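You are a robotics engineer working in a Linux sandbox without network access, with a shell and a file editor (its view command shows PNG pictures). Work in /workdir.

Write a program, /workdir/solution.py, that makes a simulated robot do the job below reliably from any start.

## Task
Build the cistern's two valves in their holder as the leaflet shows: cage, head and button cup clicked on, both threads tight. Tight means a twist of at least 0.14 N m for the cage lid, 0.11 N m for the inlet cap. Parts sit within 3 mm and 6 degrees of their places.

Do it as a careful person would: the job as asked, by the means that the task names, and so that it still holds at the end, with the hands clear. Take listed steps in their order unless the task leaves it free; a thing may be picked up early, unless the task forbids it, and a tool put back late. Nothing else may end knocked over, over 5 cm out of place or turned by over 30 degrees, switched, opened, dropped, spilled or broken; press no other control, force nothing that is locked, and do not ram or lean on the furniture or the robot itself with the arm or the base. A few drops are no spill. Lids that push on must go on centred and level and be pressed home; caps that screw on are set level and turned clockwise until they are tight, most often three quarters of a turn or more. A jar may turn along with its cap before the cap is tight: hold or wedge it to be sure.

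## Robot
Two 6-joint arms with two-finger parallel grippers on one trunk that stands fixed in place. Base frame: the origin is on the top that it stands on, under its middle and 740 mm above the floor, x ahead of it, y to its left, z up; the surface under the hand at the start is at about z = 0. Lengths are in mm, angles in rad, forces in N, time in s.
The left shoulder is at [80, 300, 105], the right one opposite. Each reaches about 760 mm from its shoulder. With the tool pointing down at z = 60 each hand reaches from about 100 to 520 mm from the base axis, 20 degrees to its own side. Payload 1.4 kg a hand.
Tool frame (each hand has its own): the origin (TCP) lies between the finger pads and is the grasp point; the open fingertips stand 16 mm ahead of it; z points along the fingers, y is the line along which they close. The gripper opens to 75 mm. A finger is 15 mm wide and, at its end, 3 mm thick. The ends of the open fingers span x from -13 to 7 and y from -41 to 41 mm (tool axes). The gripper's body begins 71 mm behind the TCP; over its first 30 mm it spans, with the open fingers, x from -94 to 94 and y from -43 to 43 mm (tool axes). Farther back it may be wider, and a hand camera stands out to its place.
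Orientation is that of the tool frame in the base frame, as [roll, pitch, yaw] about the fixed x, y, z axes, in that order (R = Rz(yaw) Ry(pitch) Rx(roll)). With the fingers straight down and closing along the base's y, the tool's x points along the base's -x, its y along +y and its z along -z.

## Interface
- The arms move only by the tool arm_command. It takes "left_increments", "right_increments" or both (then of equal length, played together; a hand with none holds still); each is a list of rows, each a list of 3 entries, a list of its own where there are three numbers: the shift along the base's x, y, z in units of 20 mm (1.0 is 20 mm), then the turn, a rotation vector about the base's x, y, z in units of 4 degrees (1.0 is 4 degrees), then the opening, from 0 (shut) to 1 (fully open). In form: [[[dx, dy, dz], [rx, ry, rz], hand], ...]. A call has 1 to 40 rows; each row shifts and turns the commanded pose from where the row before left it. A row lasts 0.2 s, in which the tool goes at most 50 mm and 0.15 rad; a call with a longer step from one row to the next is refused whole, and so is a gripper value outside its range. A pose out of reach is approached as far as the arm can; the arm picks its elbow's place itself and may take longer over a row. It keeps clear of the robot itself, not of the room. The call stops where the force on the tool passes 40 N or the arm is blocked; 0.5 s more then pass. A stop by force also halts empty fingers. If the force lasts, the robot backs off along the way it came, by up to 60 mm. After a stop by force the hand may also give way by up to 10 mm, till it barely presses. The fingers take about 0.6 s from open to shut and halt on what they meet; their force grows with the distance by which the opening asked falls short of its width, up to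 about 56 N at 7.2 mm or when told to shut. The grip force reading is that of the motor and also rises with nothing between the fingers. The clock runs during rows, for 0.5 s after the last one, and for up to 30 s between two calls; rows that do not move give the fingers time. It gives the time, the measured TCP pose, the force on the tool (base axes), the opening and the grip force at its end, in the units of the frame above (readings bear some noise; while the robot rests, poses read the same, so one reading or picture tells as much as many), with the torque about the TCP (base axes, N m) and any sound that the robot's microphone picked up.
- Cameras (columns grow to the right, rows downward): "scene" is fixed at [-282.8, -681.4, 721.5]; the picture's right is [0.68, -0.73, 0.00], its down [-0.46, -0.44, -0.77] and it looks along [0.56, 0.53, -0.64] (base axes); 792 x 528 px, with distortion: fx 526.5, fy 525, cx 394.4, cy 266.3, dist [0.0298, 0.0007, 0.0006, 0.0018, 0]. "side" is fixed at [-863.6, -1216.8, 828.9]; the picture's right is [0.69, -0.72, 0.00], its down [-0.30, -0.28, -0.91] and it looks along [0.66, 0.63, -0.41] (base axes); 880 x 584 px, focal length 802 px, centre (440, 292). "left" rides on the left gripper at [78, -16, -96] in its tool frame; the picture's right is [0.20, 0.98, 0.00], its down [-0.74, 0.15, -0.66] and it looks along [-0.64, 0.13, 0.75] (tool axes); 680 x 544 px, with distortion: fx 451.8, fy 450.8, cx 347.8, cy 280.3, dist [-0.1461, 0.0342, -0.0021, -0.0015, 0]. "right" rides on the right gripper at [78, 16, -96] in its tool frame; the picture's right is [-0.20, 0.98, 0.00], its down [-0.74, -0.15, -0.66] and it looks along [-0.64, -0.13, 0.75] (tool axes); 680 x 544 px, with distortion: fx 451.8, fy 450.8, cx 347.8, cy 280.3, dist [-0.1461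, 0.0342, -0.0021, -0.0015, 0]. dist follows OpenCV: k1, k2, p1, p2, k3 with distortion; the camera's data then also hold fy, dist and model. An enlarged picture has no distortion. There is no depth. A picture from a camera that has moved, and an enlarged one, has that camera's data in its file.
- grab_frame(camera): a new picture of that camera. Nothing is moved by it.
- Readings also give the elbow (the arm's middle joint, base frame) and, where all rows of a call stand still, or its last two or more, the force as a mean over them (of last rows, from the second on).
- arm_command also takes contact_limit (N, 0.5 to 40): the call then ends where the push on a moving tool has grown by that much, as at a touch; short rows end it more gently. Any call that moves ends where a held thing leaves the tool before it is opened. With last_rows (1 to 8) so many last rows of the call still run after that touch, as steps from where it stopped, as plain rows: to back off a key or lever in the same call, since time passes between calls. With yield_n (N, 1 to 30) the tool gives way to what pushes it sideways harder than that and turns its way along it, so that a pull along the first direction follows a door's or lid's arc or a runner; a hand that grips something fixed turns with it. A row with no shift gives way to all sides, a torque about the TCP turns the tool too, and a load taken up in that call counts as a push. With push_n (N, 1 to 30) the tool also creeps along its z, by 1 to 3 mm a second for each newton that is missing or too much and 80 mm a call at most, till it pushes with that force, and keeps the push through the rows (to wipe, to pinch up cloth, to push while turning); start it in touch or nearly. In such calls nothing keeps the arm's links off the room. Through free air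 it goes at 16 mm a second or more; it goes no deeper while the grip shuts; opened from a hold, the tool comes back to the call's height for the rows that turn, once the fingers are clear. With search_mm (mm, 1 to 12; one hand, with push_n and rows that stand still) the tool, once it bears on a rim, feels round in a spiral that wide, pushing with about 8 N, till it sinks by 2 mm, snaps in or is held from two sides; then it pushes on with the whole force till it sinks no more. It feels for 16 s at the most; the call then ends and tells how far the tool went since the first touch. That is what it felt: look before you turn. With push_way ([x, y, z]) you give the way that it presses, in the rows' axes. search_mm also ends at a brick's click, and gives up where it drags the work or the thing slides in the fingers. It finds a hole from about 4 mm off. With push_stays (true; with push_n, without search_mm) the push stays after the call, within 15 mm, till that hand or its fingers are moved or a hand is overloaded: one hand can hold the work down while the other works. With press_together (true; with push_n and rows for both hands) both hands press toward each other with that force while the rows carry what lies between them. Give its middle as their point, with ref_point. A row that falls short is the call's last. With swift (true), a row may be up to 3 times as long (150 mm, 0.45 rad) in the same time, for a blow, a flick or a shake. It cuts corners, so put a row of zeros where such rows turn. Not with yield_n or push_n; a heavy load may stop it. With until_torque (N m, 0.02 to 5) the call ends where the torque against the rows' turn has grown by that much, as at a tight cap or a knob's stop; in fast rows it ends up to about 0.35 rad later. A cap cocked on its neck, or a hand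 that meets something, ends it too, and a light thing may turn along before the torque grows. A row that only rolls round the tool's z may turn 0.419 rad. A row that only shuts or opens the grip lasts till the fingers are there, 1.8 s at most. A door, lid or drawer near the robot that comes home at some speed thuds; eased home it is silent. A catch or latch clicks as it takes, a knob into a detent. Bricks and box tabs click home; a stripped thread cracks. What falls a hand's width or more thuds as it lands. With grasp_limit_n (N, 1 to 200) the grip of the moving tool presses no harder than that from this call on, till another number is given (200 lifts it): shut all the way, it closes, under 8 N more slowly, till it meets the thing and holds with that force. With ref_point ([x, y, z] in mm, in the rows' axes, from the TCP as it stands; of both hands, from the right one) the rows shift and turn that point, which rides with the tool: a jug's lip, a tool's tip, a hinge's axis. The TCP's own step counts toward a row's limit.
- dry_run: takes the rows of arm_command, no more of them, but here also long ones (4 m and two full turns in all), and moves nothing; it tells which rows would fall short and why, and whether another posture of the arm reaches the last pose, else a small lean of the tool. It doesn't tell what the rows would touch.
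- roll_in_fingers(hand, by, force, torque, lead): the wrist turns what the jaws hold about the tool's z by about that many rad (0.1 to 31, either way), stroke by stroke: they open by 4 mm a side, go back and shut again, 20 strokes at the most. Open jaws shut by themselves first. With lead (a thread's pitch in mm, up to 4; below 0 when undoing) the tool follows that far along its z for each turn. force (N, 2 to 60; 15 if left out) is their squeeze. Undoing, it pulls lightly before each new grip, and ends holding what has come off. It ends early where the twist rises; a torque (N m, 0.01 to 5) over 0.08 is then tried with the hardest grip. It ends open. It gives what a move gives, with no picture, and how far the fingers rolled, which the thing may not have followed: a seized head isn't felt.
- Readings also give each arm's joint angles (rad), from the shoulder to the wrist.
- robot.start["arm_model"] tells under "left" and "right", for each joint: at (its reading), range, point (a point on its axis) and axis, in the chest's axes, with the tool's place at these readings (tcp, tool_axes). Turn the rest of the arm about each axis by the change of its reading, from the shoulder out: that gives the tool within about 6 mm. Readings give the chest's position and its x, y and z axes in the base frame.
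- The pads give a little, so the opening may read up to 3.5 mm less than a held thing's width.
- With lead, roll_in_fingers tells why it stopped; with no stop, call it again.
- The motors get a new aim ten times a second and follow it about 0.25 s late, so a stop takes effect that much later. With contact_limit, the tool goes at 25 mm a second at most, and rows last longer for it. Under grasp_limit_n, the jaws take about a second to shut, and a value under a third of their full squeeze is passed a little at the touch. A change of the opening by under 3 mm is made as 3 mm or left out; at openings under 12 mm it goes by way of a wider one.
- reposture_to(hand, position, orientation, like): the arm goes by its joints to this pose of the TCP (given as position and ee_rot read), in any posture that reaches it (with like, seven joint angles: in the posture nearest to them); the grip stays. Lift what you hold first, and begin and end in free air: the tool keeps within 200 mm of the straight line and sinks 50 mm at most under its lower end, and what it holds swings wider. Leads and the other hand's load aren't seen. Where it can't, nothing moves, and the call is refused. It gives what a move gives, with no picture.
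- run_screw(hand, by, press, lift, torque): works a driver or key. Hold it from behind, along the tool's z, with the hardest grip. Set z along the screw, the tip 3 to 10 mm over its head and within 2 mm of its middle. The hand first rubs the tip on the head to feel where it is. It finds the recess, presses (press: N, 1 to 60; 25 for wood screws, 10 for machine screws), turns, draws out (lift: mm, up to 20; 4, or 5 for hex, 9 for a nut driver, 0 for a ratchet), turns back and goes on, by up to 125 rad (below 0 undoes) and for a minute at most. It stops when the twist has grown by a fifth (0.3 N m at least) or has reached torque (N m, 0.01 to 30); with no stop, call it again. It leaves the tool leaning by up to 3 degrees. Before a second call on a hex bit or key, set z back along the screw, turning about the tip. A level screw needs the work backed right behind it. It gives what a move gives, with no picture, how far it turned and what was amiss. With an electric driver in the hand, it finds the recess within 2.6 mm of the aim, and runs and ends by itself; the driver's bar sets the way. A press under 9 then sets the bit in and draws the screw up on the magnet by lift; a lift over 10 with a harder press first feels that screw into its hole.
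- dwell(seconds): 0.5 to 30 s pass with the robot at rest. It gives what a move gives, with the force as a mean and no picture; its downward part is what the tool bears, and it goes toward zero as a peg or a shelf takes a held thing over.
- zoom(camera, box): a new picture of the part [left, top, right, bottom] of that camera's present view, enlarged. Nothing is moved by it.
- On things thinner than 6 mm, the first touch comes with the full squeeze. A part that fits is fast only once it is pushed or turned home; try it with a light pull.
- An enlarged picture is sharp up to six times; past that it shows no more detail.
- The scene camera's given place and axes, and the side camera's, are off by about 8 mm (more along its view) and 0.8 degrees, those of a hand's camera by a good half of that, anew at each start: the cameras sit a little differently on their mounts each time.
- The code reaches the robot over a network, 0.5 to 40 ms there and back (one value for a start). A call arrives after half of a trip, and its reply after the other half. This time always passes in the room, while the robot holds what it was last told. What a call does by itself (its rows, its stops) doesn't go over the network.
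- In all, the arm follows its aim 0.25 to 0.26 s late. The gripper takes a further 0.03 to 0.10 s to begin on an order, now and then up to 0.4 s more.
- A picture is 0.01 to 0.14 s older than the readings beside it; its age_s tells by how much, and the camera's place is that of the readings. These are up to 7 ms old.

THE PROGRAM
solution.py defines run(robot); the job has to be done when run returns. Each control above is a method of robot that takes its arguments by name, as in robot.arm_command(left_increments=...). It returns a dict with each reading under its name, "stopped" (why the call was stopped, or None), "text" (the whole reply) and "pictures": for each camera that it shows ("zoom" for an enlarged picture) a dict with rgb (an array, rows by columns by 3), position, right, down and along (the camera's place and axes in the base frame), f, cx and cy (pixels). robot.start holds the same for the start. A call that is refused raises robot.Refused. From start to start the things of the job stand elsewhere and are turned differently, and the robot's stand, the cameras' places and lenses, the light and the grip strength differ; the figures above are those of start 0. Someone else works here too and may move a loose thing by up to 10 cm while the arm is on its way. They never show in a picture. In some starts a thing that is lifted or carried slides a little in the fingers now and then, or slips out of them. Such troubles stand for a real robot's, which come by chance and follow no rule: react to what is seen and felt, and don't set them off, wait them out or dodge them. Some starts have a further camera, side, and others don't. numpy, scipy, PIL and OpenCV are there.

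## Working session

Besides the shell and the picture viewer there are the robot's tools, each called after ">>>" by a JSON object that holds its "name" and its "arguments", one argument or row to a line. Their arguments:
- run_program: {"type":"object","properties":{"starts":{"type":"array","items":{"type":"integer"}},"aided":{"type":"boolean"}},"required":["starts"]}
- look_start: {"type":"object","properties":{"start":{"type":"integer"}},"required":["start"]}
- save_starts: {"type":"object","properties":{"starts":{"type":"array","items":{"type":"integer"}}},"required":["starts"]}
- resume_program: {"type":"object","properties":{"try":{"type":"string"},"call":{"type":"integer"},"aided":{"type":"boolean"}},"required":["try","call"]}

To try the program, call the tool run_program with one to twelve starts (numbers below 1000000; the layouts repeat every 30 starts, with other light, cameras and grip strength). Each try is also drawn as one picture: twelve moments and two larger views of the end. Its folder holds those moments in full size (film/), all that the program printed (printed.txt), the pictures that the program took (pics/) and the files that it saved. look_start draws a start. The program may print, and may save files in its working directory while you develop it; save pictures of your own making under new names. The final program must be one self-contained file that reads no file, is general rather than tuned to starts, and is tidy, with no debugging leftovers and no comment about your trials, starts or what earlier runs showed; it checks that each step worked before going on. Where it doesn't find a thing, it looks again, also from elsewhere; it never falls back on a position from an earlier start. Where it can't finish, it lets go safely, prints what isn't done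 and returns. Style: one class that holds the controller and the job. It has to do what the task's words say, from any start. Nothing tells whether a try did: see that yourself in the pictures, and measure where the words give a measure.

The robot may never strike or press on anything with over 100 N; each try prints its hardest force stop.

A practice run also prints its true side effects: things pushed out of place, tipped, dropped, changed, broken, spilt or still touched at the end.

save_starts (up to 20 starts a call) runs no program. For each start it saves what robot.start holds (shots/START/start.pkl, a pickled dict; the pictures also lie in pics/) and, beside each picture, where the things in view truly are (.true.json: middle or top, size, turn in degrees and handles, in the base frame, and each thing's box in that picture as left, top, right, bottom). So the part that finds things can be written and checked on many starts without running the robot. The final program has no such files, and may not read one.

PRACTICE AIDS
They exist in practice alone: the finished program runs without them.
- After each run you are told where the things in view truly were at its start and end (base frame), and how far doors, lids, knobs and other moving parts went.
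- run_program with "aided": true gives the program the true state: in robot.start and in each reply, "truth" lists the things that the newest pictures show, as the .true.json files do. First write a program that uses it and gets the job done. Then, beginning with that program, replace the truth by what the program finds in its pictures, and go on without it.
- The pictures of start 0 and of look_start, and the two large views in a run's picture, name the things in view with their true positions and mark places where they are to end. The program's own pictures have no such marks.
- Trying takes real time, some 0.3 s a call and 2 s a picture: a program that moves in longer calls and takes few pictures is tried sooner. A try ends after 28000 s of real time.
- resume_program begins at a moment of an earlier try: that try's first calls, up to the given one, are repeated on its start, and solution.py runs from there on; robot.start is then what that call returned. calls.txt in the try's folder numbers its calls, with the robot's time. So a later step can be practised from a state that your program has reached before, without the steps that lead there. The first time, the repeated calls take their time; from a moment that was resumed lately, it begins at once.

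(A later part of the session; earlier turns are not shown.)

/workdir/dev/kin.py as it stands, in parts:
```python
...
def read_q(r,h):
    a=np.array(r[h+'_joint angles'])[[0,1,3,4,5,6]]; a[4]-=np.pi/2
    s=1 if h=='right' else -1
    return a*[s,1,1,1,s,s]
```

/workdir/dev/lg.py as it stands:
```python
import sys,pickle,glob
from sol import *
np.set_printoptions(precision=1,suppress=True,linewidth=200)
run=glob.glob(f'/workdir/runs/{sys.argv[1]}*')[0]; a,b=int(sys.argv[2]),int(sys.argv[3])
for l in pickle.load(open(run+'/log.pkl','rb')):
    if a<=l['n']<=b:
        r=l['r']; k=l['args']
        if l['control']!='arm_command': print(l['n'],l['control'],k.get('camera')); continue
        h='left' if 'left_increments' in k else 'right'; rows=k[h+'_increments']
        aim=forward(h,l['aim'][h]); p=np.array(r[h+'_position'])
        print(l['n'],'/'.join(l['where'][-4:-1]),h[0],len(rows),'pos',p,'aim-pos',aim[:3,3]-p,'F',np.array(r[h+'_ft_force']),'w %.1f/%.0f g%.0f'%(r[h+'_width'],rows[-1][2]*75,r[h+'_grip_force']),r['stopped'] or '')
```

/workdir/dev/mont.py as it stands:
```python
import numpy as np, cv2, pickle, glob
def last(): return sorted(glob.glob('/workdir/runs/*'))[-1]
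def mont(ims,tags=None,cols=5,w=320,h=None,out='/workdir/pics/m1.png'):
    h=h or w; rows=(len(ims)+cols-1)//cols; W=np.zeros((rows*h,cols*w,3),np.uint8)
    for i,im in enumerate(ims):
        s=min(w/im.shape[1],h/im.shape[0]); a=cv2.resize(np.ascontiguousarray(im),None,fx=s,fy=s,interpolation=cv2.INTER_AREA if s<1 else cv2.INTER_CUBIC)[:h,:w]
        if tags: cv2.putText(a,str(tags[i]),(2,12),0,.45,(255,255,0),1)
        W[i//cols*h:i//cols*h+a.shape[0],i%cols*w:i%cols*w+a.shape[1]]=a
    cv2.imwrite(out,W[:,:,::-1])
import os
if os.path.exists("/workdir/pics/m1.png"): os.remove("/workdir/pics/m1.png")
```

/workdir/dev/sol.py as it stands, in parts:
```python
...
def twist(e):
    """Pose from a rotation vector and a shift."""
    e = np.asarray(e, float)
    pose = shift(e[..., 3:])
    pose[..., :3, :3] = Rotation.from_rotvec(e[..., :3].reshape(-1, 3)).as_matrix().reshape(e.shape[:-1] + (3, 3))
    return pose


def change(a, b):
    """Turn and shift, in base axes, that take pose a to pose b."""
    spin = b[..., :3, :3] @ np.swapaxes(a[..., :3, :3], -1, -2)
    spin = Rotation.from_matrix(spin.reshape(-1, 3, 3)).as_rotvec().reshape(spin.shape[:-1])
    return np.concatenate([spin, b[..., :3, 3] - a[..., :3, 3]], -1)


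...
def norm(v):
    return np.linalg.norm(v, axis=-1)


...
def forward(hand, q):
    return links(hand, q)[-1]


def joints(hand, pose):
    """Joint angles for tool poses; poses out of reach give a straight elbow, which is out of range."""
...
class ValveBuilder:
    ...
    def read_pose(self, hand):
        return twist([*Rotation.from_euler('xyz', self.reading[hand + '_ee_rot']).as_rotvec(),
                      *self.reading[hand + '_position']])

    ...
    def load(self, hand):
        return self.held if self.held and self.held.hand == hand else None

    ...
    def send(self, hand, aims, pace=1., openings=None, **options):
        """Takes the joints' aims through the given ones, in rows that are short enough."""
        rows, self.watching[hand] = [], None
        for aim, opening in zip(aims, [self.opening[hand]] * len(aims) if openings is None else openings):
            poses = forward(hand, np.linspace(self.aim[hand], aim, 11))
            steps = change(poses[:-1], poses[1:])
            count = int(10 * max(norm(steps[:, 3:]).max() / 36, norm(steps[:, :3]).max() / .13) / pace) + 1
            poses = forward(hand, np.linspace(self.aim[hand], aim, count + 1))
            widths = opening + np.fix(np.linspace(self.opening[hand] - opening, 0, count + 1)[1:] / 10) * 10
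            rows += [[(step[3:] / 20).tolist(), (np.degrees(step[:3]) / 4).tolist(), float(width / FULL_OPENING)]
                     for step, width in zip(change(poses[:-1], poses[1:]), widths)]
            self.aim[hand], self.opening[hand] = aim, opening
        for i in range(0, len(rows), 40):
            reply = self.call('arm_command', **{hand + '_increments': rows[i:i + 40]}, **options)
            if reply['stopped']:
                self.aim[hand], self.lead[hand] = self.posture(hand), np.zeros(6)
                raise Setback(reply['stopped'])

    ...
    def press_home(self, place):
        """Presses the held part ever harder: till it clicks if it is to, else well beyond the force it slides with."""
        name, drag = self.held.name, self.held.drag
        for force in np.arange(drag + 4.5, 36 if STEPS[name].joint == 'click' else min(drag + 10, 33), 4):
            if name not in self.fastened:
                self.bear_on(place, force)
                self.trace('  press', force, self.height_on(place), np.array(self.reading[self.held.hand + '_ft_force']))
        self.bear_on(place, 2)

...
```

>>> {"name": "run_program", "arguments": {
  "starts": [0,2,3,4,5,7]
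}}

```text
start 0: the program ran to its end; ended at 437 s after 240 calls; force stops 0; side effects: none; picture: runs/041_start0/film.png
truly, at the start (base frame, mm): large gasket middle [198.0, -135.0, 6.0], turned -62.0 degrees; valve seat middle [247.0, 14.0, 77.0], turned 14.0 degrees; flush seal middle [334.0, 36.0, 8.0], turned -93.0 degrees; lift tube middle [415.0, 126.0, 43.0], turned 67.0 degrees; flush float middle [440.0, 231.0, 18.0], turned -125.0 degrees; full flush ring middle [247.0, 126.0, 11.0], turned -36.0 degrees; half flush stud middle [319.0, 87.0, 16.0], turned 14.0 degrees; inlet riser middle [446.0, -315.0, 16.0], turned 94.0 degrees; inlet float middle [281.0, -268.0, 24.0], turned -86.0 degrees; inlet diaphragm middle [326.0, -367.0, 14.0], turned 156.0 degrees; valve cage middle [550.0, 87.0, 60.0], turned -113.0 degrees; cage lid middle [147.0, 3.0, 14.0], turned -155.0 degrees; button cup middle [182.0, 286.0, 14.0], turned 56.0 degrees; inlet head middle [468.0, -180.0, 19.0], turned 122.0 degrees; inlet cap middle [181.0, -568.0, 15.0], turned 107.0 degrees; riser holder middle [420.0, -385.0, 13.0], turned -90.0 degrees
truly, at the end (base frame, mm): large gasket middle [390.0, -105.0, 47.0], turned -26.0 degrees; valve seat middle [247.0, 14.0, 77.0], turned 14.0 degrees; flush seal middle [334.0, 36.0, 8.0], turned -93.0 degrees; lift tube middle [415.0, 126.0, 43.0], turned 67.0 degrees; flush float middle [440.0, 231.0, 18.0], turned -125.0 degrees; full flush ring middle [247.0, 126.0, 11.0], turned -36.0 degrees; half flush stud middle [319.0, 87.0, 16.0], turned 14.0 degrees; small gasket middle [467.0, -45.0, 5.0], turned 133.0 degrees; inlet riser middle [446.0, -315.0, 16.0], turned 94.0 degrees; inlet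 float middle [281.0, -268.0, 24.0], turned -86.0 degrees; inlet diaphragm middle [326.0, -367.0, 14.0], turned 156.0 degrees; valve cage middle [550.0, 87.0, 60.0], turned -113.0 degrees; cage lid middle [147.0, 3.0, 14.0], turned -155.0 degrees; button cup middle [182.0, 286.0, 14.0], turned 56.0 degrees; inlet head middle [468.0, -180.0, 19.0], turned 122.0 degrees; inlet cap middle [181.0, -568.0, 15.0], turned 107.0 degrees
Setback('small gasket')

start 2: the program ran to its end; ended at 466 s after 357 calls; force stops 0; side effects: none; picture: runs/041_start2/film.png
truly, at the start (base frame, mm): large gasket middle [473.0, -204.0, 6.0], turned 21.0 degrees; valve seat middle [297.0, -98.0, 77.0], turned 107.0 degrees; flush seal middle [265.0, -181.0, 8.0], turned -28.0 degrees; lift tube middle [293.0, -250.0, 43.0], turned 54.0 degrees; flush float middle [224.0, 10.0, 18.0], turned 22.0 degrees; full flush ring middle [339.0, -20.0, 11.0], turned -91.0 degrees; half flush stud middle [455.0, 156.0, 16.0], turned 121.0 degrees; small gasket middle [95.0, -104.0, 5.0], turned 24.0 degrees; inlet riser middle [230.0, -478.0, 16.0], turned 55.0 degrees; height ring middle [487.0, -284.0, 7.0], turned 32.0 degrees; inlet float middle [187.0, -298.0, 24.0], turned 152.0 degrees; inlet diaphragm middle [269.0, -586.0, 14.0], turned 3.0 degrees; valve cage middle [454.0, 17.0, 28.0], turned 173.0 degrees; cage lid middle [125.0, 57.0, 14.0], turned 142.0 degrees; button cup middle [143.0, -185.0, 14.0], turned 97.0 degrees; inlet head middle [70.0, -508.0, 19.0], turned 70.0 degrees
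truly, at the end (base frame, mm): large gasket middle [391.0, -255.0, 46.0], turned 3.0 degrees; valve seat middle [390.0, -255.0, 95.0], turned 90.0 degrees; flush seal middle [392.0, -256.0, 171.0], turned -30.0 degrees; lift tube middle [293.0, -250.0, 43.0], turned 54.0 degrees; flush float middle [224.0, 10.0, 18.0], turned 22.0 degrees; full flush ring middle [339.0, -20.0, 11.0], turned -91.0 degrees; half flush stud middle [455.0, 156.0, 16.0], turned 121.0 degrees; small gasket middle [390.0, -390.0, 45.0], turned -65.0 degrees; inlet riser middle [390.0, -390.0, 114.0], turned 89.0 degrees; height ring middle [390.0, -391.0, 112.0], turned -11.0 degrees; inlet float middle [187.0, -298.0, 24.0], turned 152.0 degrees; inlet diaphragm middle [269.0, -586.0, 14.0], turned 3.0 degrees; valve cage middle [454.0, 17.0, 28.0], turned 173.0 degrees; cage lid middle [125.0, 57.0, 14.0], turned 142.0 degrees; button cup middle [143.0, -185.0, 14.0], turned 97.0 degrees; inlet head middle [70.0, -508.0, 19.0], turned 70.0 degrees
Setback('flush seal')

start 3: the program ran to its end; ended at 557 s after 398 calls; force stops 0; side effects: none; picture: runs/041_start3/film.png
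truly, at the start (base frame, mm): large gasket middle [295.0, -40.0, 6.0], turned 132.0 degrees; valve seat middle [543.0, 148.0, 77.0], turned 83.0 degrees; flush seal middle [168.0, -253.0, 8.0], turned -92.0 degrees; lift tube middle [239.0, -250.0, 43.0], turned -3.0 degrees; flush float middle [86.0, -6.0, 18.0], turned 170.0 degrees; full flush ring middle [105.0, -88.0, 11.0], turned 76.0 degrees; half flush stud middle [269.0, 259.0, 16.0], turned -83.0 degrees; small gasket middle [230.0, -184.0, 5.0], turned 126.0 degrees; inlet riser middle [268.0, -463.0, 16.0], turned 145.0 degrees; height ring middle [204.0, -25.0, 7.0], turned 171.0 degrees; inlet float middle [180.0, -566.0, 24.0], turned 122.0 degrees; inlet diaphragm middle [388.0, -539.0, 14.0], turned 10.0 degrees; valve cage middle [368.0, 229.0, 28.0], turned -173.0 degrees; cage lid middle [385.0, 121.0, 14.0], turned -143.0 degrees; button cup middle [285.0, 104.0, 14.0], turned -107.0 degrees; inlet head middle [150.0, -450.0, 19.0], turned -175.0 degrees
truly, at the end (base frame, mm): large gasket middle [390.0, -155.0, 46.0], turned 123.0 degrees; valve seat middle [388.0, -152.0, 96.0], turned 0.0 degrees; flush seal middle [386.0, -150.0, 170.0], turned -58.0 degrees; lift tube middle [239.0, -250.0, 43.0], turned -3.0 degrees; flush float middle [86.0, -6.0, 18.0], turned 170.0 degrees; full flush ring middle [105.0, -88.0, 11.0], turned 76.0 degrees; half flush stud middle [269.0, 259.0, 16.0], turned -83.0 degrees; small gasket middle [390.0, -290.0, 45.0], turned 100.0 degrees; inlet riser middle [391.0, -289.0, 114.0], turned -91.0 degrees; height ring middle [391.0, -289.0, 112.0], turned 43.0 degrees; inlet float middle [180.0, -566.0, 24.0], turned 122.0 degrees; inlet diaphragm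 middle [388.0, -539.0, 14.0], turned 10.0 degrees; valve cage middle [368.0, 229.0, 28.0], turned -173.0 degrees; cage lid middle [385.0, 121.0, 14.0], turned -143.0 degrees; button cup middle [285.0, 104.0, 14.0], turned -107.0 degrees; inlet head middle [150.0, -450.0, 19.0], turned -175.0 degrees
Setback('flush seal')

start 4: the program ran to its end; ended at 395 s after 356 calls; force stops 1, the hardest at 40 N; side effects: cv stop is still touched; picture: runs/041_start4/film.png
truly, at the start (base frame, mm): large gasket middle [212.0, 576.0, 6.0], turned 11.0 degrees; valve seat middle [540.0, 519.0, 77.0], turned 18.0 degrees; flush seal middle [247.0, 148.0, 8.0], turned 154.0 degrees; lift tube middle [477.0, 267.0, 43.0], turned 103.0 degrees; flush float middle [103.0, 453.0, 18.0], turned -133.0 degrees; full flush ring middle [295.0, 689.0, 11.0], turned -129.0 degrees; half flush stud middle [58.0, 595.0, 16.0], turned 113.0 degrees; small gasket middle [200.0, 355.0, 5.0], turned -61.0 degrees; inlet riser middle [262.0, 289.0, 16.0], turned 27.0 degrees; height ring middle [168.0, 167.0, 7.0], turned 31.0 degrees; inlet float middle [386.0, -22.0, 24.0], turned 98.0 degrees; inlet diaphragm middle [178.0, 82.0, 14.0], turned -26.0 degrees; valve cage middle [355.0, 589.0, 28.0], turned 162.0 degrees; cage lid middle [577.0, 698.0, 14.0], turned -132.0 degrees; button cup middle [260.0, 441.0, 14.0], turned 35.0 degrees; inlet head middle [283.0, 50.0, 19.0], turned -54.0 degrees
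truly, at the end (base frame, mm): large gasket middle [390.0, 346.0, 46.0], turned -16.0 degrees; valve seat middle [389.0, 345.0, 95.0], turned 0.0 degrees; flush seal middle [247.0, 148.0, 8.0], turned 154.0 degrees; lift tube middle [477.0, 267.0, 43.0], turned 103.0 degrees; flush float middle [103.0, 453.0, 18.0], turned -133.0 degrees; full flush ring middle [295.0, 689.0, 11.0], turned -129.0 degrees; half flush stud middle [58.0, 595.0, 16.0], turned 113.0 degrees; small gasket middle [390.0, 209.0, 45.0], turned -102.0 degrees; inlet riser middle [389.0, 210.0, 114.0], turned 0.0 degrees; height ring middle [394.0, 209.0, 255.0], turned 123.0 degrees; inlet float middle [386.0, -22.0, 24.0], turned 98.0 degrees; inlet diaphragm middle [178.0, 82.0, 14.0], turned -26.0 degrees; valve cage middle [355.0, 589.0, 28.0], turned 162.0 degrees; cage lid middle [577.0, 698.0, 14.0], turned -132.0 degrees; button cup middle [260.0, 441.0, 14.0], turned 35.0 degrees; inlet head middle [283.0, 50.0, 19.0], turned -54.0 degrees
Setback('height ring')

start 5: the program ran to its end; ended at 2 s after 2 calls; force stops 0; side effects: none; picture: runs/041_start5/film.png
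truly, at the start (base frame, mm): large gasket middle [127.0, 203.0, 6.0], turned 131.0 degrees; valve seat middle [458.0, 235.0, 77.0], turned 177.0 degrees; flush seal middle [246.0, 305.0, 8.0], turned -21.0 degrees; lift tube middle [420.0, 408.0, 43.0], turned 17.0 degrees; flush float middle [156.0, 390.0, 18.0], turned 114.0 degrees; full flush ring middle [331.0, 406.0, 11.0], turned 125.0 degrees; half flush stud middle [198.0, 130.0, 16.0], turned -129.0 degrees; small gasket middle [163.0, 58.0, 5.0], turned -1.0 degrees; inlet riser middle [416.0, -321.0, 16.0], turned 84.0 degrees; height ring middle [197.0, -249.0, 7.0], turned 97.0 degrees; inlet float middle [113.0, -115.0, 24.0], turned -32.0 degrees; inlet diaphragm middle [250.0, -45.0, 14.0], turned 94.0 degrees; valve cage middle [335.0, 541.0, 28.0], turned 0.0 degrees; cage lid middle [558.0, 491.0, 14.0], turned 162.0 degrees; button cup middle [590.0, 360.0, 14.0], turned 75.0 degrees; inlet head middle [326.0, -171.0, 19.0], turned -167.0 degrees
truly, at the end (base frame, mm): large gasket middle [127.0, 203.0, 6.0], turned 131.0 degrees; valve seat middle [458.0, 235.0, 77.0], turned 177.0 degrees; flush seal middle [246.0, 305.0, 8.0], turned -21.0 degrees; lift tube middle [420.0, 408.0, 43.0], turned 17.0 degrees; flush float middle [156.0, 390.0, 18.0], turned 114.0 degrees; full flush ring middle [331.0, 406.0, 11.0], turned 125.0 degrees; half flush stud middle [198.0, 130.0, 16.0], turned -129.0 degrees; small gasket middle [163.0, 58.0, 5.0], turned -1.0 degrees; inlet riser middle [416.0, -321.0, 16.0], turned 84.0 degrees; height ring middle [197.0, -249.0, 7.0], turned 97.0 degrees; inlet float middle [113.0, -115.0, 24.0], turned -32.0 degrees; inlet diaphragm middle [250.0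, -45.0, 14.0], turned 94.0 degrees; valve cage middle [335.0, 541.0, 28.0], turned 0.0 degrees; cage lid middle [558.0, 491.0, 14.0], turned 162.0 degrees; button cup middle [590.0, 360.0, 14.0], turned 75.0 degrees; inlet head middle [326.0, -171.0, 19.0], turned -167.0 degrees
Setback('the place is out of reach')

start 7: the program ran to its end; ended at 375 s after 326 calls; force stops 0; side effects: cv riser is still touched; picture: runs/041_start7/film.png
truly, at the start (base frame, mm): large gasket middle [226.0, -100.0, 6.0], turned 43.0 degrees; valve seat middle [61.0, -86.0, 77.0], turned -2.0 degrees; flush seal middle [178.0, -276.0, 8.0], turned -164.0 degrees; lift tube middle [276.0, 52.0, 43.0], turned -175.0 degrees; flush float middle [170.0, -372.0, 18.0], turned 111.0 degrees; full flush ring middle [263.0, -302.0, 11.0], turned -80.0 degrees; half flush stud middle [158.0, -23.0, 16.0], turned 6.0 degrees; small gasket middle [257.0, -420.0, 5.0], turned 167.0 degrees; inlet riser middle [401.0, -594.0, 16.0], turned -112.0 degrees; height ring middle [515.0, -284.0, 7.0], turned -99.0 degrees; inlet float middle [155.0, -664.0, 24.0], turned 45.0 degrees; inlet diaphragm middle [340.0, -497.0, 14.0], turned -129.0 degrees; valve cage middle [380.0, 15.0, 28.0], turned 107.0 degrees; cage lid middle [551.0, -4.0, 14.0], turned -113.0 degrees; button cup middle [144.0, -191.0, 14.0], turned 143.0 degrees; inlet head middle [92.0, -482.0, 19.0], turned 96.0 degrees
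truly, at the end (base frame, mm): large gasket middle [390.0, -254.0, 47.0], turned 46.0 degrees; valve seat middle [61.0, -86.0, 77.0], turned -2.0 degrees; flush seal middle [178.0, -276.0, 8.0], turned -164.0 degrees; lift tube middle [276.0, 52.0, 43.0], turned -175.0 degrees; flush float middle [170.0, -372.0, 18.0], turned 111.0 degrees; full flush ring middle [263.0, -302.0, 11.0], turned -80.0 degrees; half flush stud middle [158.0, -23.0, 16.0], turned 6.0 degrees; small gasket middle [389.0, -390.0, 46.0], turned 147.0 degrees; inlet riser middle [377.0, -400.0, 190.0], turned 107.0 degrees; height ring middle [515.0, -284.0, 7.0], turned -99.0 degrees; inlet float middle [155.0, -664.0, 24.0], turned 45.0 degrees; inlet diaphragm middle [340.0, -497.0, 14.0], turned -129.0 degrees; valve cage middle [380.0, 15.0, 28.0], turned 107.0 degrees; cage lid middle [551.0, -4.0, 14.0], turned -113.0 degrees; button cup middle [144.0, -191.0, 14.0], turned 143.0 degrees; inlet head middle [92.0, -482.0, 19.0], turned 96.0 degrees
Setback('inlet riser')
```

```bash
cd /workdir; for d in runs/041*; do echo == $d; grep -E "SETBACK|forget|Error|Setback|TEXT" $d/out.txt | cut -c1-150 | head -24; grep CHECKPOINT $d/out.txt | tail -1; done
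```

```text
== runs/041_start0
97 SETBACK large gasket it is not right down
143 SETBACK small gasket it is nowhere to be seen
168 SETBACK small gasket it is nowhere to be seen
192 SETBACK small gasket it is nowhere to be seen
216 SETBACK small gasket it is nowhere to be seen
240 SETBACK small gasket it is nowhere to be seen
240 Setback('small gasket')
119 CHECKPOINT large gasket t184 c22
== runs/041_start2
65 forget small gasket
65 SETBACK small gasket it does not look as expected
261 SETBACK flush seal it is not on its place
285 SETBACK flush seal it is nowhere to be seen
309 SETBACK flush seal it is nowhere to be seen
333 SETBACK flush seal it is nowhere to be seen
357 SETBACK flush seal it is nowhere to be seen
357 Setback('flush seal')
222 CHECKPOINT height ring t269 c32
== runs/041_start3
292 TEXT stopped in row 5 (left hand): the arm was blocked; the commanded pose is now the measured one
293 TEXT stopped in row 17 (left hand): the arm was blocked; the commanded pose is now the measured one
294 TEXT stopped in row 18 (left hand): the arm was blocked; the commanded pose is now the measured one
295 TEXT stopped in row 20 (left hand): the arm was blocked; the commanded pose is now the measured one
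296 TEXT stopped in row 23 (left hand): the arm was blocked; the commanded pose is now the measured one
297 TEXT stopped in row 22 (left hand): the arm was blocked; the commanded pose is now the measured one
298 TEXT stopped in row 22 (left hand): the arm was blocked; the commanded pose is now the measured one
299 TEXT stopped in row 22 (left hand): the arm was blocked; the commanded pose is now the measured one
305 SETBACK flush seal it is not right down
326 forget flush seal
326 SETBACK flush seal the fingers missed it
350 SETBACK flush seal it is nowhere to be seen
374 SETBACK flush seal it is nowhere to be seen
398 SETBACK flush seal it is nowhere to be seen
398 Setback('flush seal')
258 CHECKPOINT height ring t314 c32
== runs/041_start4
33 TEXT the left forearm leant on something, up to 9 N
35 TEXT the right forearm leant on something, up to 10 N
89 forget inlet riser
89 SETBACK inlet riser it does not look as expected
184 forget height ring
184 SETBACK height ring it is no longer where it was
187 TEXT left hand out of reach, approached as far as the arm can: row 5 (row 5: the arm would meet the robot's body; short by 11.0 mm and 0.0 rad)
188 TEXT left hand out of reach, approached as far as the arm can: row 1 (row 1: the arm would meet the robot's body; short by 10.0 mm and 0.017 rad)
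189 TEXT left hand out of reach, approached as far as the arm can: row 1 (row 1: the arm would meet the robot's body; short by 8.0 mm and 0.035 rad)
201 TEXT stopped in row 1 (left hand): the force on the tool passed its limit at 40 N (the readings are from after the stop); the commanded pose is no
201 SETBACK height ring stopped in row 1 (left hand): the force on the tool passed its limit at 40 N (the readings are from after the stop); the comma
205 TEXT left hand out of reach, approached as far as the arm can: row 4 (row 4: the arm would meet the robot's body; short by 14.0 mm and 0.0 rad)
206 TEXT left hand out of reach, approached as far as the arm can: row 1 (row 1: the arm would meet the robot's body; short by 10.0 mm and 0.017 rad)
207 TEXT left hand out of reach, approached as far as the arm can: row 1 (row 1: the arm would meet the robot's body; short by 6.0 mm and 0.017 rad)
220 forget height ring
220 SETBACK height ring the fingers missed it
243 forget height ring
243 SETBACK height ring the fingers missed it
356 SETBACK height ring it does not go on
356 Setback('height ring')
179 CHECKPOINT valve seat t224 c28
== runs/041_start5
2 Setback('the place is out of reach')
== runs/041_start7
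314 SETBACK inlet riser it does not go on
317 SETBACK inlet riser it cannot be set down with this hold
320 SETBACK inlet riser there is no place to put it down
323 SETBACK inlet riser it cannot be set down with this hold
326 SETBACK inlet riser there is no place to put it down
326 Setback('inlet riser')
82 CHECKPOINT small gasket t94 c14
```

```bash
cd /workdir/dev; export OMP_NUM_THREADS=1; awk '$1>=222 && $1<=262' ../runs/041_start2/out.txt | cut -c1-150; python lg.py 041_start2 243 258; echo; awk '$1>=258 && $1<=306' ../runs/041_start3/out.txt | grep -v TEXT| cut -c1-150;  python lg.py 041_start3 284 294
```

```text
222 check 0.73 0.78
222   off deg[ 0.6 -0.3 -0. ] mm[ 0.2 -0.5 -0. ]
222 CHECKPOINT height ring t269 c32
222 plan flush seal cost 2.4 right h12 t45 open 43 rest None
229 gripped 11.70 18.60 13.20
231  held r 0.77 dg 1.4d 0.4 
234  held r 0.83 lz 0.77 dg 0.7d 0.5 off 1.3d 0.6 4.4 126.5
240  held r 0.85 lz 0.76 dg 0.2d 0.2 off 0.2d 0.6 -0.0 106.1
241   lower 0 [  1.3   0.1 101.3] 11.70
242   lower 0 [  2.4  -1.1 101.2] 11.70
243   lower 4 [-0.8  0.7 99.4] 12.00
244   lower 3.12 [ 0.3 -0.8 99. ] 12.30
245   lower 7.12 [-0.7 -0.4 95.8] 15.30
246   lower 5.50 [ 2.3 -1.3 94.3] 17.40
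247   lower 9.50 [ 0.2 -0.4 93.4] 17.40
248   lower 13.50 [-1.2  0.1 91.7] 17.40
249   lower 12.66 [-0.1  0.2 87.9] 17.40
250   lower 18.26 [-1.6 -1.8 84. ] 17.40
251   lower 23.80 [-2.1 -1.9 82.9] 17.40
252   lower 27.80 [-2.9 -2.2 82.8] 17.40
253   lower 31.80 [-3.5 -2.  82. ] 17.40
254   press 28.30 82.46 [-1.7  2.5 27.7]
255   press 32.30 81.78 [-1.7  0.6 31.8]
257 down 94.32 0.00
261 check None 0.23
261 SETBACK flush seal it is not on its place
243 lower/bear_on/press r 3 pos [ 385.3 -250.6  189. ] aim-pos [-11.6  -2.  -13.6] F [-1.1  0.3  2.7] w 12.0/0 g14 
244 lower/bear_on/press r 2 pos [ 386.2 -252.   188.6] aim-pos [-10.1  -0.5 -16.6] F [ 0.2 -0.3  0.6] w 12.3/0 g17 
245 lower/bear_on/press r 3 pos [ 385.5 -251.5  185.3] aim-pos [-21.4  -1.7 -23.9] F [-0.1 -1.2  3.9] w 15.3/0 g25 
246 lower/bear_on/press r 2 pos [ 387.7 -252.6  183.9] aim-pos [-19.5  -0.4 -34.8] F [-3.4  0.4  8.5] w 17.4/0 g18 
247 lower/bear_on/press r 3 pos [ 386.2 -251.5  182.9] aim-pos [-30.2  -2.4 -34.7] F [0.8 1.1 6.7] w 17.4/0 g17 
248 lower/bear_on/press r 3 pos [ 385.  -251.   181.2] aim-pos [-42.7  -4.1 -47.2] F [ 1.3 -0.1 12.3] w 17.4/0 g18 
249 lower/bear_on/press r 2 pos [ 385.4 -250.9  177.4] aim-pos [-41.9  -4.3 -57.5] F [-2.4  0.3 17.9] w 17.4/0 g18 
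250 lower/bear_on/press r 4 pos [ 384.  -252.7  173.4] aim-pos [-61.9  -4.9 -73.9] F [-2.9  1.  23.7] w 17.4/0 g18 
251 lower/bear_on/press r 4 pos [ 383.6 -252.8  172.4] aim-pos [-84.1  -7.6 -90.4] F [-3.9  0.4 29.2] w 17.4/0 g18 
252 lower/bear_on/press r 3 pos [ 383.3 -252.9  172.2] aim-pos [-97.1  -8.7 -84.5] F [-1.   0.6 27.2] w 17.4/0 g18 
253 lower/bear_on/press r 3 pos [ 382.7 -252.7  171.4] aim-pos [-112.8  -10.9  -90.5] F [ 0.3  1.2 29.8] w 17.4/0 g18 
254 press_home/bear_on/press r 2 pos [ 383.1 -253.   171.8] aim-pos [-99.2  -8.9 -85.9] F [-1.7  2.5 27.7] w 17.4/0 g18 
255 press_home/bear_on/press r 3 pos [ 382.7 -253.   171.1] aim-pos [-115.   -10.8  -91.3] F [-1.7  0.6 31.8] w 17.4/0 g18 
256 press_home/bear_on/press r 16 pos [ 389.8 -253.1  182.9] aim-pos [-10.7   0.8 -19. ] F [-1.6  0.3  4.1] w 17.4/0 g18 
257 insert/bear_on/press r 2 pos [ 390.5 -252.6  183.8] aim-pos [-5.5  0.5  0. ] F [ 0.  -0.1 -1.5] w 17.4/0 g18 
258 release/let_go/set_opening r 2 pos [ 388.2 -252.2  183.9] aim-pos [-3.2  0.1 -0.1] F [-0.1  0.2 -0.9] w 29.4/30 g0 

258 check 0.81 0.78
258   off deg[-0.6  0.6  0. ] mm[-0.1  0.4 -0.2]
258 CHECKPOINT height ring t314 c32
258 plan flush seal cost 2.3 left h12 t45 open 43 rest None
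267 gripped 11.90 18.60 9.30
269  held l 0.77 dg 0.4d 0.9 
276  held l 0.82 rz 0.85 dg 0.6d 0.3 off 0.3d -2.0 1.9 128.7
281  held l 0.80 rz 0.88 dg 0.4d 0.2 off 0.3d 0.1 1.3 105.6
284  held l 0.81 rz 0.67 dg 0.1d 0.1 off 0.4d 0.1 0.1 104.0
285   lower 0 [  0.4  -1.1 100.8] 11.90
286   lower 0.00 [ -0.1  -2.  100.2] 11.90
287   lower 4.00 [ 0.5  1.5 97.3] 12.10
288   lower 2.55 [-1.8 -2.8 97.5] 11.90
289   lower 6.55 [-0.4 -0.6 95.4] 13.00
290   lower 5.49 [-0.3 -2.6 92.8] 16.90
291   lower 11.65 [-1.   0.5 87.4] 17.60
292   lower 16.49 [-1.1 -7.1 96. ] 17.60
293   lower 20.49 [-1.2 -8.  94.1] 17.60
294   lower 19.51 [-1.1 -7.4 93.3] 17.60
295   lower 23.51 [-1.1 -7.4 92.7] 17.60
296   lower 27.51 [ -0.9 -12.6  96.3] 17.60
297   lower 31.51 [-0.8 -7.2 92.6] 17.60
298   lower 28 [-1.3 -9.3 93.7] 17.60
299   press 32.50 93.34 [1.2 0.  1.9]
301 down 89.22 0.00
305 check 0.52 0.45
305   off deg[-1.7  3.9 -0. ] mm[-1.3 -0.9 94.4]
305 SETBACK flush seal it is not right down
305 plan flush seal cost 1.1 left h12 t65 open 43 rest None
284 zoom right
285 lower/carry_to/glide l 2 pos [ 380.7 -157.7  201.8] aim-pos [-0.5  0.9  0.6] F [ 0.5 -2.5  1.7] w 11.9/0 g10 
286 lower/carry_to/glide l 1 pos [ 380.6 -158.5  201.2] aim-pos [-0.9  1.3 -2.9] F [ 1.7 -2.9  1.5] w 11.9/0 g10 
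287 lower/bear_on/press l 3 pos [ 379.6 -155.5  198.2] aim-pos [ -6.9   9.4 -27.5] F [-2.5  3.3  0.4] w 12.1/0 g12 
288 lower/bear_on/press l 3 pos [ 379.4 -159.9  198.6] aim-pos [ -4.1   9.7 -24.7] F [ 1.1 -0.7  2. ] w 11.9/0 g10 
289 lower/bear_on/press l 3 pos [ 379.8 -157.8  196.4] aim-pos [-12.7  19.9 -47.3] F [ 1.  -0.7  6. ] w 13.0/0 g15 
290 lower/bear_on/press l 2 pos [ 380.4 -158.8  193.8] aim-pos [-11.8  18.2 -54.3] F [-3.4  3.2  5.8] w 16.9/0 g15 
291 lower/bear_on/press l 6 pos [ 378.5 -157.   188.4] aim-pos [-25.7  39.6 -94.3] F [ 0.2 -0.2 14. ] w 17.6/0 g18 
292 lower/bear_on/press l 5 pos [ 381.5 -162.5  197.2] aim-pos [ -43.4   66.4 -137.6] F [ 2.  -2.5  2.1] w 17.6/0 g18 stopped in row 5 (left hand): the arm was blocked; the commanded pose is now the measured one
293 lower/bear_on/press l 17 pos [ 382.5 -164.3  195.2] aim-pos [ -53.4   82.1 -133.3] F [ 0.7 -0.3  3.7] w 17.6/0 g19 stopped in row 17 (left hand): the arm was blocked; the commanded pose is now the measured one
294 lower/bear_on/press l 18 pos [ 381.8 -163.1  194.4] aim-pos [ -52.4   79.9 -144.7] F [-1.1  1.8  2.7] w 17.6/0 g18 stopped in row 18 (left hand): the arm was blocked; the commanded pose is now the measured one
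```

```bash
cd /workdir/dev; export OMP_NUM_THREADS=1; python lg.py 041_start3 295 326 | cut -c1-150 | grep -v grab; cat mv.py; python - <<'EOF'
import cv2,glob
from mont import mont
fs=sorted(glob.glob('/workdir/runs/041_start2/v/026[01]*'))+sorted(glob.glob('/workdir/runs/041_start3/v/030[4-9]*'))+sorted(glob.glob('/workdir/runs/041_start3/v/03[12]*'))
print([f.split('/')[-1] for f in fs])
import numpy as np
ims=[cv2.resize(cv2.imread(f),(510,408)) for f in fs[:6]]
cv2.imwrite('/workdir/pics/m1.png',np.vstack([np.hstack(ims[:3]),np.hstack(ims[3:6])]))
EOF
```

```text
295 lower/bear_on/press l 20 pos [ 382.1 -163.7  193.8] aim-pos [ -63.    95.9 -148.6] F [-2.3  1.8  3.3] w 17.6/0 g19 stopped in row 20 (left hand): 
296 lower/bear_on/press l 23 pos [ 384.7 -167.7  197.5] aim-pos [ -78.7  118.9 -168.7] F [-1.   1.3  0.2] w 17.6/0 g19 stopped in row 23 (left hand): 
297 lower/bear_on/press l 26 pos [ 382.6 -163.7  193.7] aim-pos [ -88.9  132.8 -174.2] F [-0.4  0.9 -0.2] w 17.6/0 g18 stopped in row 22 (left hand): 
298 lower/bear_on/press l 25 pos [ 382.8 -165.2  194.8] aim-pos [ -81.8  123.1 -182.6] F [-2.1  1.7 -0.4] w 17.6/0 g18 stopped in row 22 (left hand): 
299 press_home/bear_on/press l 27 pos [ 384.6 -166.6  194.5] aim-pos [ -94.9  141.4 -180.4] F [1.2 0.  1.9] w 17.6/0 g18 stopped in row 22 (left hand)
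300 press_home/bear_on/press l 3 pos [ 380.2 -158.7  189.7] aim-pos [ -4.    7.1 -11.4] F [-2.1  2.3  2.8] w 17.6/0 g18 
301 insert/bear_on/press l 2 pos [ 379.3 -159.   190.2] aim-pos [ 0.5  1.8 -0.5] F [-1.6  1.5 -0.2] w 17.6/0 g18 
302 release/let_go/set_opening l 2 pos [ 379.5 -159.2  190.6] aim-pos [ 0.3  2.  -0.9] F [ 0.8 -0.4  2.3] w 29.5/30 g0 
303 release/let_go/glide l 5 pos [ 351.  -115.3  204.7] aim-pos [ 8.7 -7.6 23. ] F [-1.3  3.  -2.4] w 29.5/30 g0 
305 zoom right
306 make_way/take_post/travel r 36 pos [ 250.4 -197.5  164. ] aim-pos [ 2.1 -3.   0.3] F [-1.2  1.2  0.1] w 4.6/4 g0 
307 build_in/pick/make_way r 2 pos [ 250.4 -197.5  164. ] aim-pos [ 2.1 -3.   0.3] F [-0.6  0.9  0.4] w 4.6/4 g0 
309 build_in/pick/travel l 4 pos [361.  -96.9 196.5] aim-pos [ 7.  -8.9 24.1] F [ 1.3 -1.9  0. ] w 42.5/43 g0 
311 build_in/pick/glide l 5 pos [ 375.3 -142.8  173. ] aim-pos [  6.4 -11.7  21.6] F [-0.9  0.8 -0.5] w 42.5/43 g0 
312 build_in/pick/settle l 1 pos [ 377.2 -146.5  179.7] aim-pos [  6.5 -10.6  26.9] F [ 3.1 -2.   0.7] w 42.5/43 g0 
313 build_in/pick/settle l 1 pos [ 377.  -148.2  182.4] aim-pos [ 6.3 -9.8 27.5] F [ 0.5 -1.6 -0.4] w 42.5/43 g0 
314 build_in/pick/settle l 1 pos [ 376.9 -148.1  183.3] aim-pos [ 7.  -9.7 28.5] F [ 0.3 -0.1 -0.6] w 42.5/43 g0 
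315 build_in/pick/settle l 1 pos [ 377.3 -148.5  184.8] aim-pos [ 6.6 -9.3 28.3] F [ 0.1  0.4 -0.5] w 42.5/43 g0 
316 build_in/pick/settle l 1 pos [ 376.2 -147.7  186.1] aim-pos [ 7.1 -9.4 26.1] F [ 1.9 -1.5  1.1] w 42.7/43 g0 
318 build_in/pick/glide l 1 pos [ 375.8 -148.2  185.8] aim-pos [  6.9 -10.1  26.2] F [-0.3 -0.1 -0.7] w 42.7/43 g0 
319 build_in/pick/settle l 1 pos [ 376.4 -148.2  187.1] aim-pos [  6.8 -10.2  25.9] F [-0.4  0.4 -1.4] w 42.7/43 g0 
320 build_in/pick/settle l 1 pos [ 375.4 -148.8  187. ] aim-pos [  7.7 -10.2  26. ] F [0.3 0.9 0.3] w 42.7/43 g0 
321 build_in/pick/settle l 1 pos [ 375.2 -149.4  188.4] aim-pos [ 8.9 -9.4 25. ] F [ 1.8 -2.2  0.7] w 42.7/43 g0 
322 build_in/pick/settle l 1 pos [ 377.8 -149.6  190.8] aim-pos [ 7.1 -8.8 21.6] F [-1.8  1.6 -0.9] w 42.5/43 g0 
323 build_in/pick/settle l 1 pos [ 376.8 -149.1  187.3] aim-pos [ 5.9 -8.6 22.5] F [ 1.5 -1.8  0.5] w 42.7/43 g0 
324 build_in/pick/set_opening l 2 pos [ 376.1 -148.5  186.5] aim-pos [ 6.6 -9.2 23.3] F [-0.5  0.4 -0.5] w 41.4/0 g11 
325 pick/let_go/set_opening l 2 pos [ 376.1 -148.5  186.5] aim-pos [ 6.6 -9.2 23.3] F [-0.5  1.2 -0.4] w 41.4/43 g11 
326 pick/let_go/glide l 5 pos [361.5 -98.2 203.3] aim-pos [ 6.2 -7.3 25.7] F [ 1.3 -1.2 -0.4] w 42.7/43 g0 
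import sys; from mont import *
run=sys.argv[1]; run=glob.glob(f'/workdir/runs/{run}*')[0] if '/' not in run else run
a,b=(int(sys.argv[2]),int(sys.argv[3])) if len(sys.argv)>3 else (0,9999)
fs=[f for f in sorted(glob.glob(run+'/v/*.jpg')) if a<=int(f.split('/')[-1][:4])<=b]
if len(sys.argv)>4: fs=[f for f in fs if f.endswith(tuple(x+'.jpg' for x in sys.argv[4].split(',')))]
n=len(fs); cols=2 if n<=4 else 3 if n<=9 else 4 if n<=16 else 6 if n<=36 else 8; w=min(680,1640//cols)
mont([cv2.imread(f)[:480,:,::-1] for f in fs],[f.split('/')[-1][:-4] for f in fs],cols,w,w*480//680); print(n)
['0260r.jpg', '0261lz.jpg', '0304l.jpg', '0305rz.jpg', '0308r.jpg', '0310l.jpg', '0317l.jpg', '0328l.jpg']
```

View /workdir/pics/m1.png

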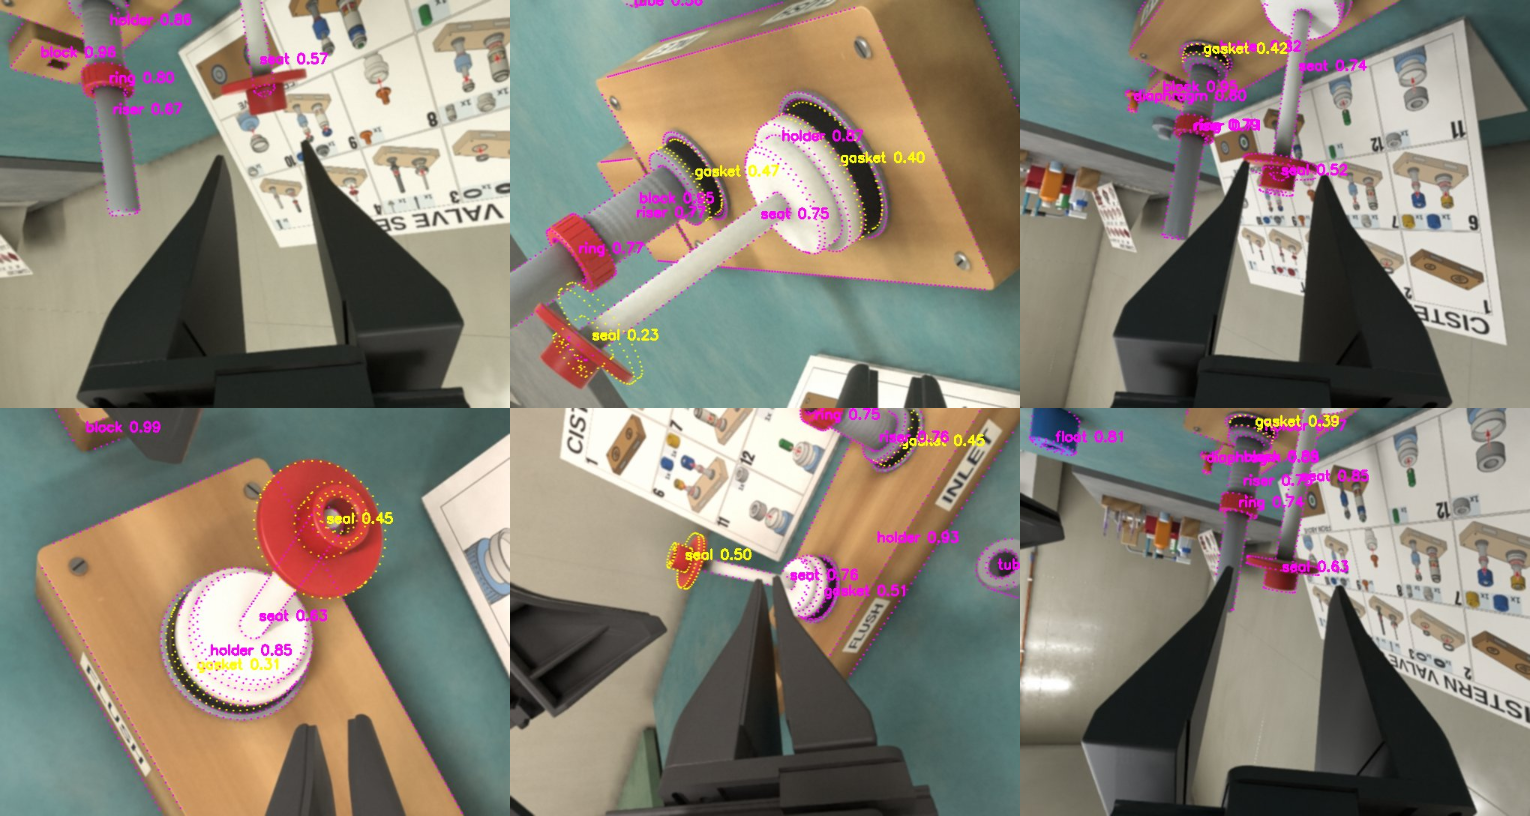

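```bash
cd /workdir/dev; export OMP_NUM_THREADS=1; python - <<'EOF'
import pickle,glob
from sol import *
np.set_printoptions(precision=2,suppress=True,linewidth=200)
rows=[]
for f in sorted(glob.glob('/workdir/runs/0[234]*/log.pkl')):
    prev=None
    for l in pickle.load(open(f,'rb')):
        if l['control']!='arm_command': continue
        h='left' if 'left_increments' in l['args'] else 'right'; r=l['r']
        if 'press' not in l['where']: prev=None; continue
        q=np.array(r[h+'_joint angles'])[[0,1,3,4,5,6]]
        pose=twist([*Rotation.from_euler('xyz',r[h+'_ee_rot']).as_rotvec(),*r[h+'_position']])
        d=l['aim'][h]-joints(h,pose); c=change(pose,forward(h,l['aim'][h]))
        if r['stopped'] and not prev or not r['stopped'] and abs(d).max()>.42: rows.append((abs(d).max(),f[14:24],l['n'],d,norm(c[3:]),norm(c[:3]),len(l['args'][h+'_increments']),r[h+'_ft_force'][2],(r['stopped'] or '')[:18]))
        prev=r['stopped']
for x in sorted(rows,key=lambda x:x[0]): print(x[1],x[2],x[3],'%.0fmm %.2frad'%x[4:6],*x[6:])
EOF
python lg.py 041_start4 185 204 | cut -c1-150;  python lg.py 041_start4 30 36 | cut -c1-150
```

```text
022_start0 747 [-0.01  0.02  0.04  0.19 -0.09  0.  ] 63mm 0.26rad 3 0.3 stopped in row 3 (
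041_start3 292 [ 0.    0.13  0.11  0.28 -0.02  0.  ] 159mm 0.52rad 5 2.1 stopped in row 5 (
034_start1 274 [ 0.    0.09  0.12  0.32 -0.08 -0.  ] 141mm 0.53rad 6 4.5 stopped in row 6 (
035_start1 429 [ 0.    0.13  0.18  0.47  0.01 -0.  ] 181mm 0.79rad 3 34.7 
035_start1 449 [ 0.    0.11  0.17  0.5   0.09 -0.01] 196mm 0.79rad 3 2.9 stopped in row 3 (
185 build_in/pick/travel l 21 pos [119.3 163.8  76.4] aim-pos [ 1.9  1.2 -1.7] F [1.8 0.8 1.3] w 57.9/58 g0 
186 grab_frame left
187 build_in/pick/glide l 5 pos [122.3 160.7  39.1] aim-pos [ -1.5   3.3 -20.5] F [-1.3 -1.1  6.4] w 57.9/58 g0 
188 build_in/pick/settle l 1 pos [122.3 160.8  39.1] aim-pos [ -1.8   6.3 -29.1] F [-0.4 -0.8  5. ] w 57.9/58 g0 
189 build_in/pick/settle l 1 pos [122.9 160.8  38.4] aim-pos [ -2.1  13.  -33.5] F [-0.6  0.1  4.7] w 57.9/58 g0 
190 build_in/pick/settle l 1 pos [122.9 160.8  38.5] aim-pos [ -2.1  14.5 -34.6] F [-0.6 -3.   6.9] w 57.9/58 g0 
191 build_in/pick/settle l 1 pos [123.8 160.4  38.3] aim-pos [ -1.8  15.7 -34.4] F [-0.6 -1.6  6.4] w 57.9/58 g0 
192 build_in/pick/settle l 1 pos [124.2 160.6  38.7] aim-pos [ -2.   15.6 -34.7] F [-0.7 -2.2  5.4] w 57.9/58 g0 
193 grab_frame left
194 build_in/pick/glide l 2 pos [124.8 161.   38.2] aim-pos [ -1.7  16.5 -34. ] F [ 0.5 -1.5  5. ] w 57.9/58 g0 
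195 build_in/pick/settle l 1 pos [125.2 160.9  38.3] aim-pos [ -2.   16.8 -34.1] F [-0.7 -1.2  5.4] w 57.9/58 g0 
196 build_in/pick/settle l 1 pos [125.3 160.9  38.3] aim-pos [ -2.1  16.8 -34.1] F [-0.7 -2.   5.2] w 57.9/58 g0 
197 build_in/pick/settle l 1 pos [125.3 160.9  38.3] aim-pos [ -2.1  16.7 -34.1] F [-1.  -1.5  5.2] w 57.9/58 g0 
198 build_in/pick/settle l 1 pos [125.3 160.9  38.3] aim-pos [ -2.1  16.8 -34.1] F [ 0.1 -2.2  5.6] w 57.9/58 g0 
199 build_in/pick/settle l 1 pos [125.3 160.9  38.2] aim-pos [ -2.1  16.8 -34. ] F [-1.2 -2.2  5.3] w 57.9/58 g0 
200 build_in/pick/set_opening l 2 pos [121.8 167.9  31. ] aim-pos [  1.4   9.8 -26.8] F [ 0. -1.  0.] w 0.3/0 g0 
201 pick/let_go/set_opening l 2 pos [122.6 160.3  34.1] aim-pos [  0.6  17.4 -29.9] F [-1.  -2.6  1. ] w 39.0/58 g0 stopped in row 1 (left hand): the 
202 build_in/back_off/glide l 5 pos [124.2 168.1  86.7] aim-pos [-1.  -7.7  3.6] F [ 3.2  0.5 -1.9] w 58.2/58 g0 
203 build_in/pick/travel l 2 pos [123.1 172.   72.7] aim-pos [-1.5 -6.7  1.7] F [ 0.3 -0.9 -0.4] w 58.2/58 g0 
204 grab_frame left
30 grab_frame left
31 survey/take_post/travel l 37 pos [347.5 439.9 178. ] aim-pos [-0.4  1.1  0.9] F [-1.7  1.5  0. ] w 3.9/4 g0 
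32 grab_frame left
33 survey/take_post/travel l 11 pos [ 89.4 495.4 139.8] aim-pos [-2.7 -1.1 -0.7] F [ 4.9 -2.3  0.1] w 3.9/4 g0 
34 grab_frame left
35 make_way/take_post/travel r 16 pos [289.2  84.2 218. ] aim-pos [-0.2  0.8  1.8] F [-0.3 -0.7 -1. ] w 3.9/4 g0 
36 build_in/pick/make_way r 2 pos [288.9  84.4 218.1] aim-pos [0.1 0.6 1.7] F [-0.7 -0.5 -0.9] w 3.9/4 g0 
```

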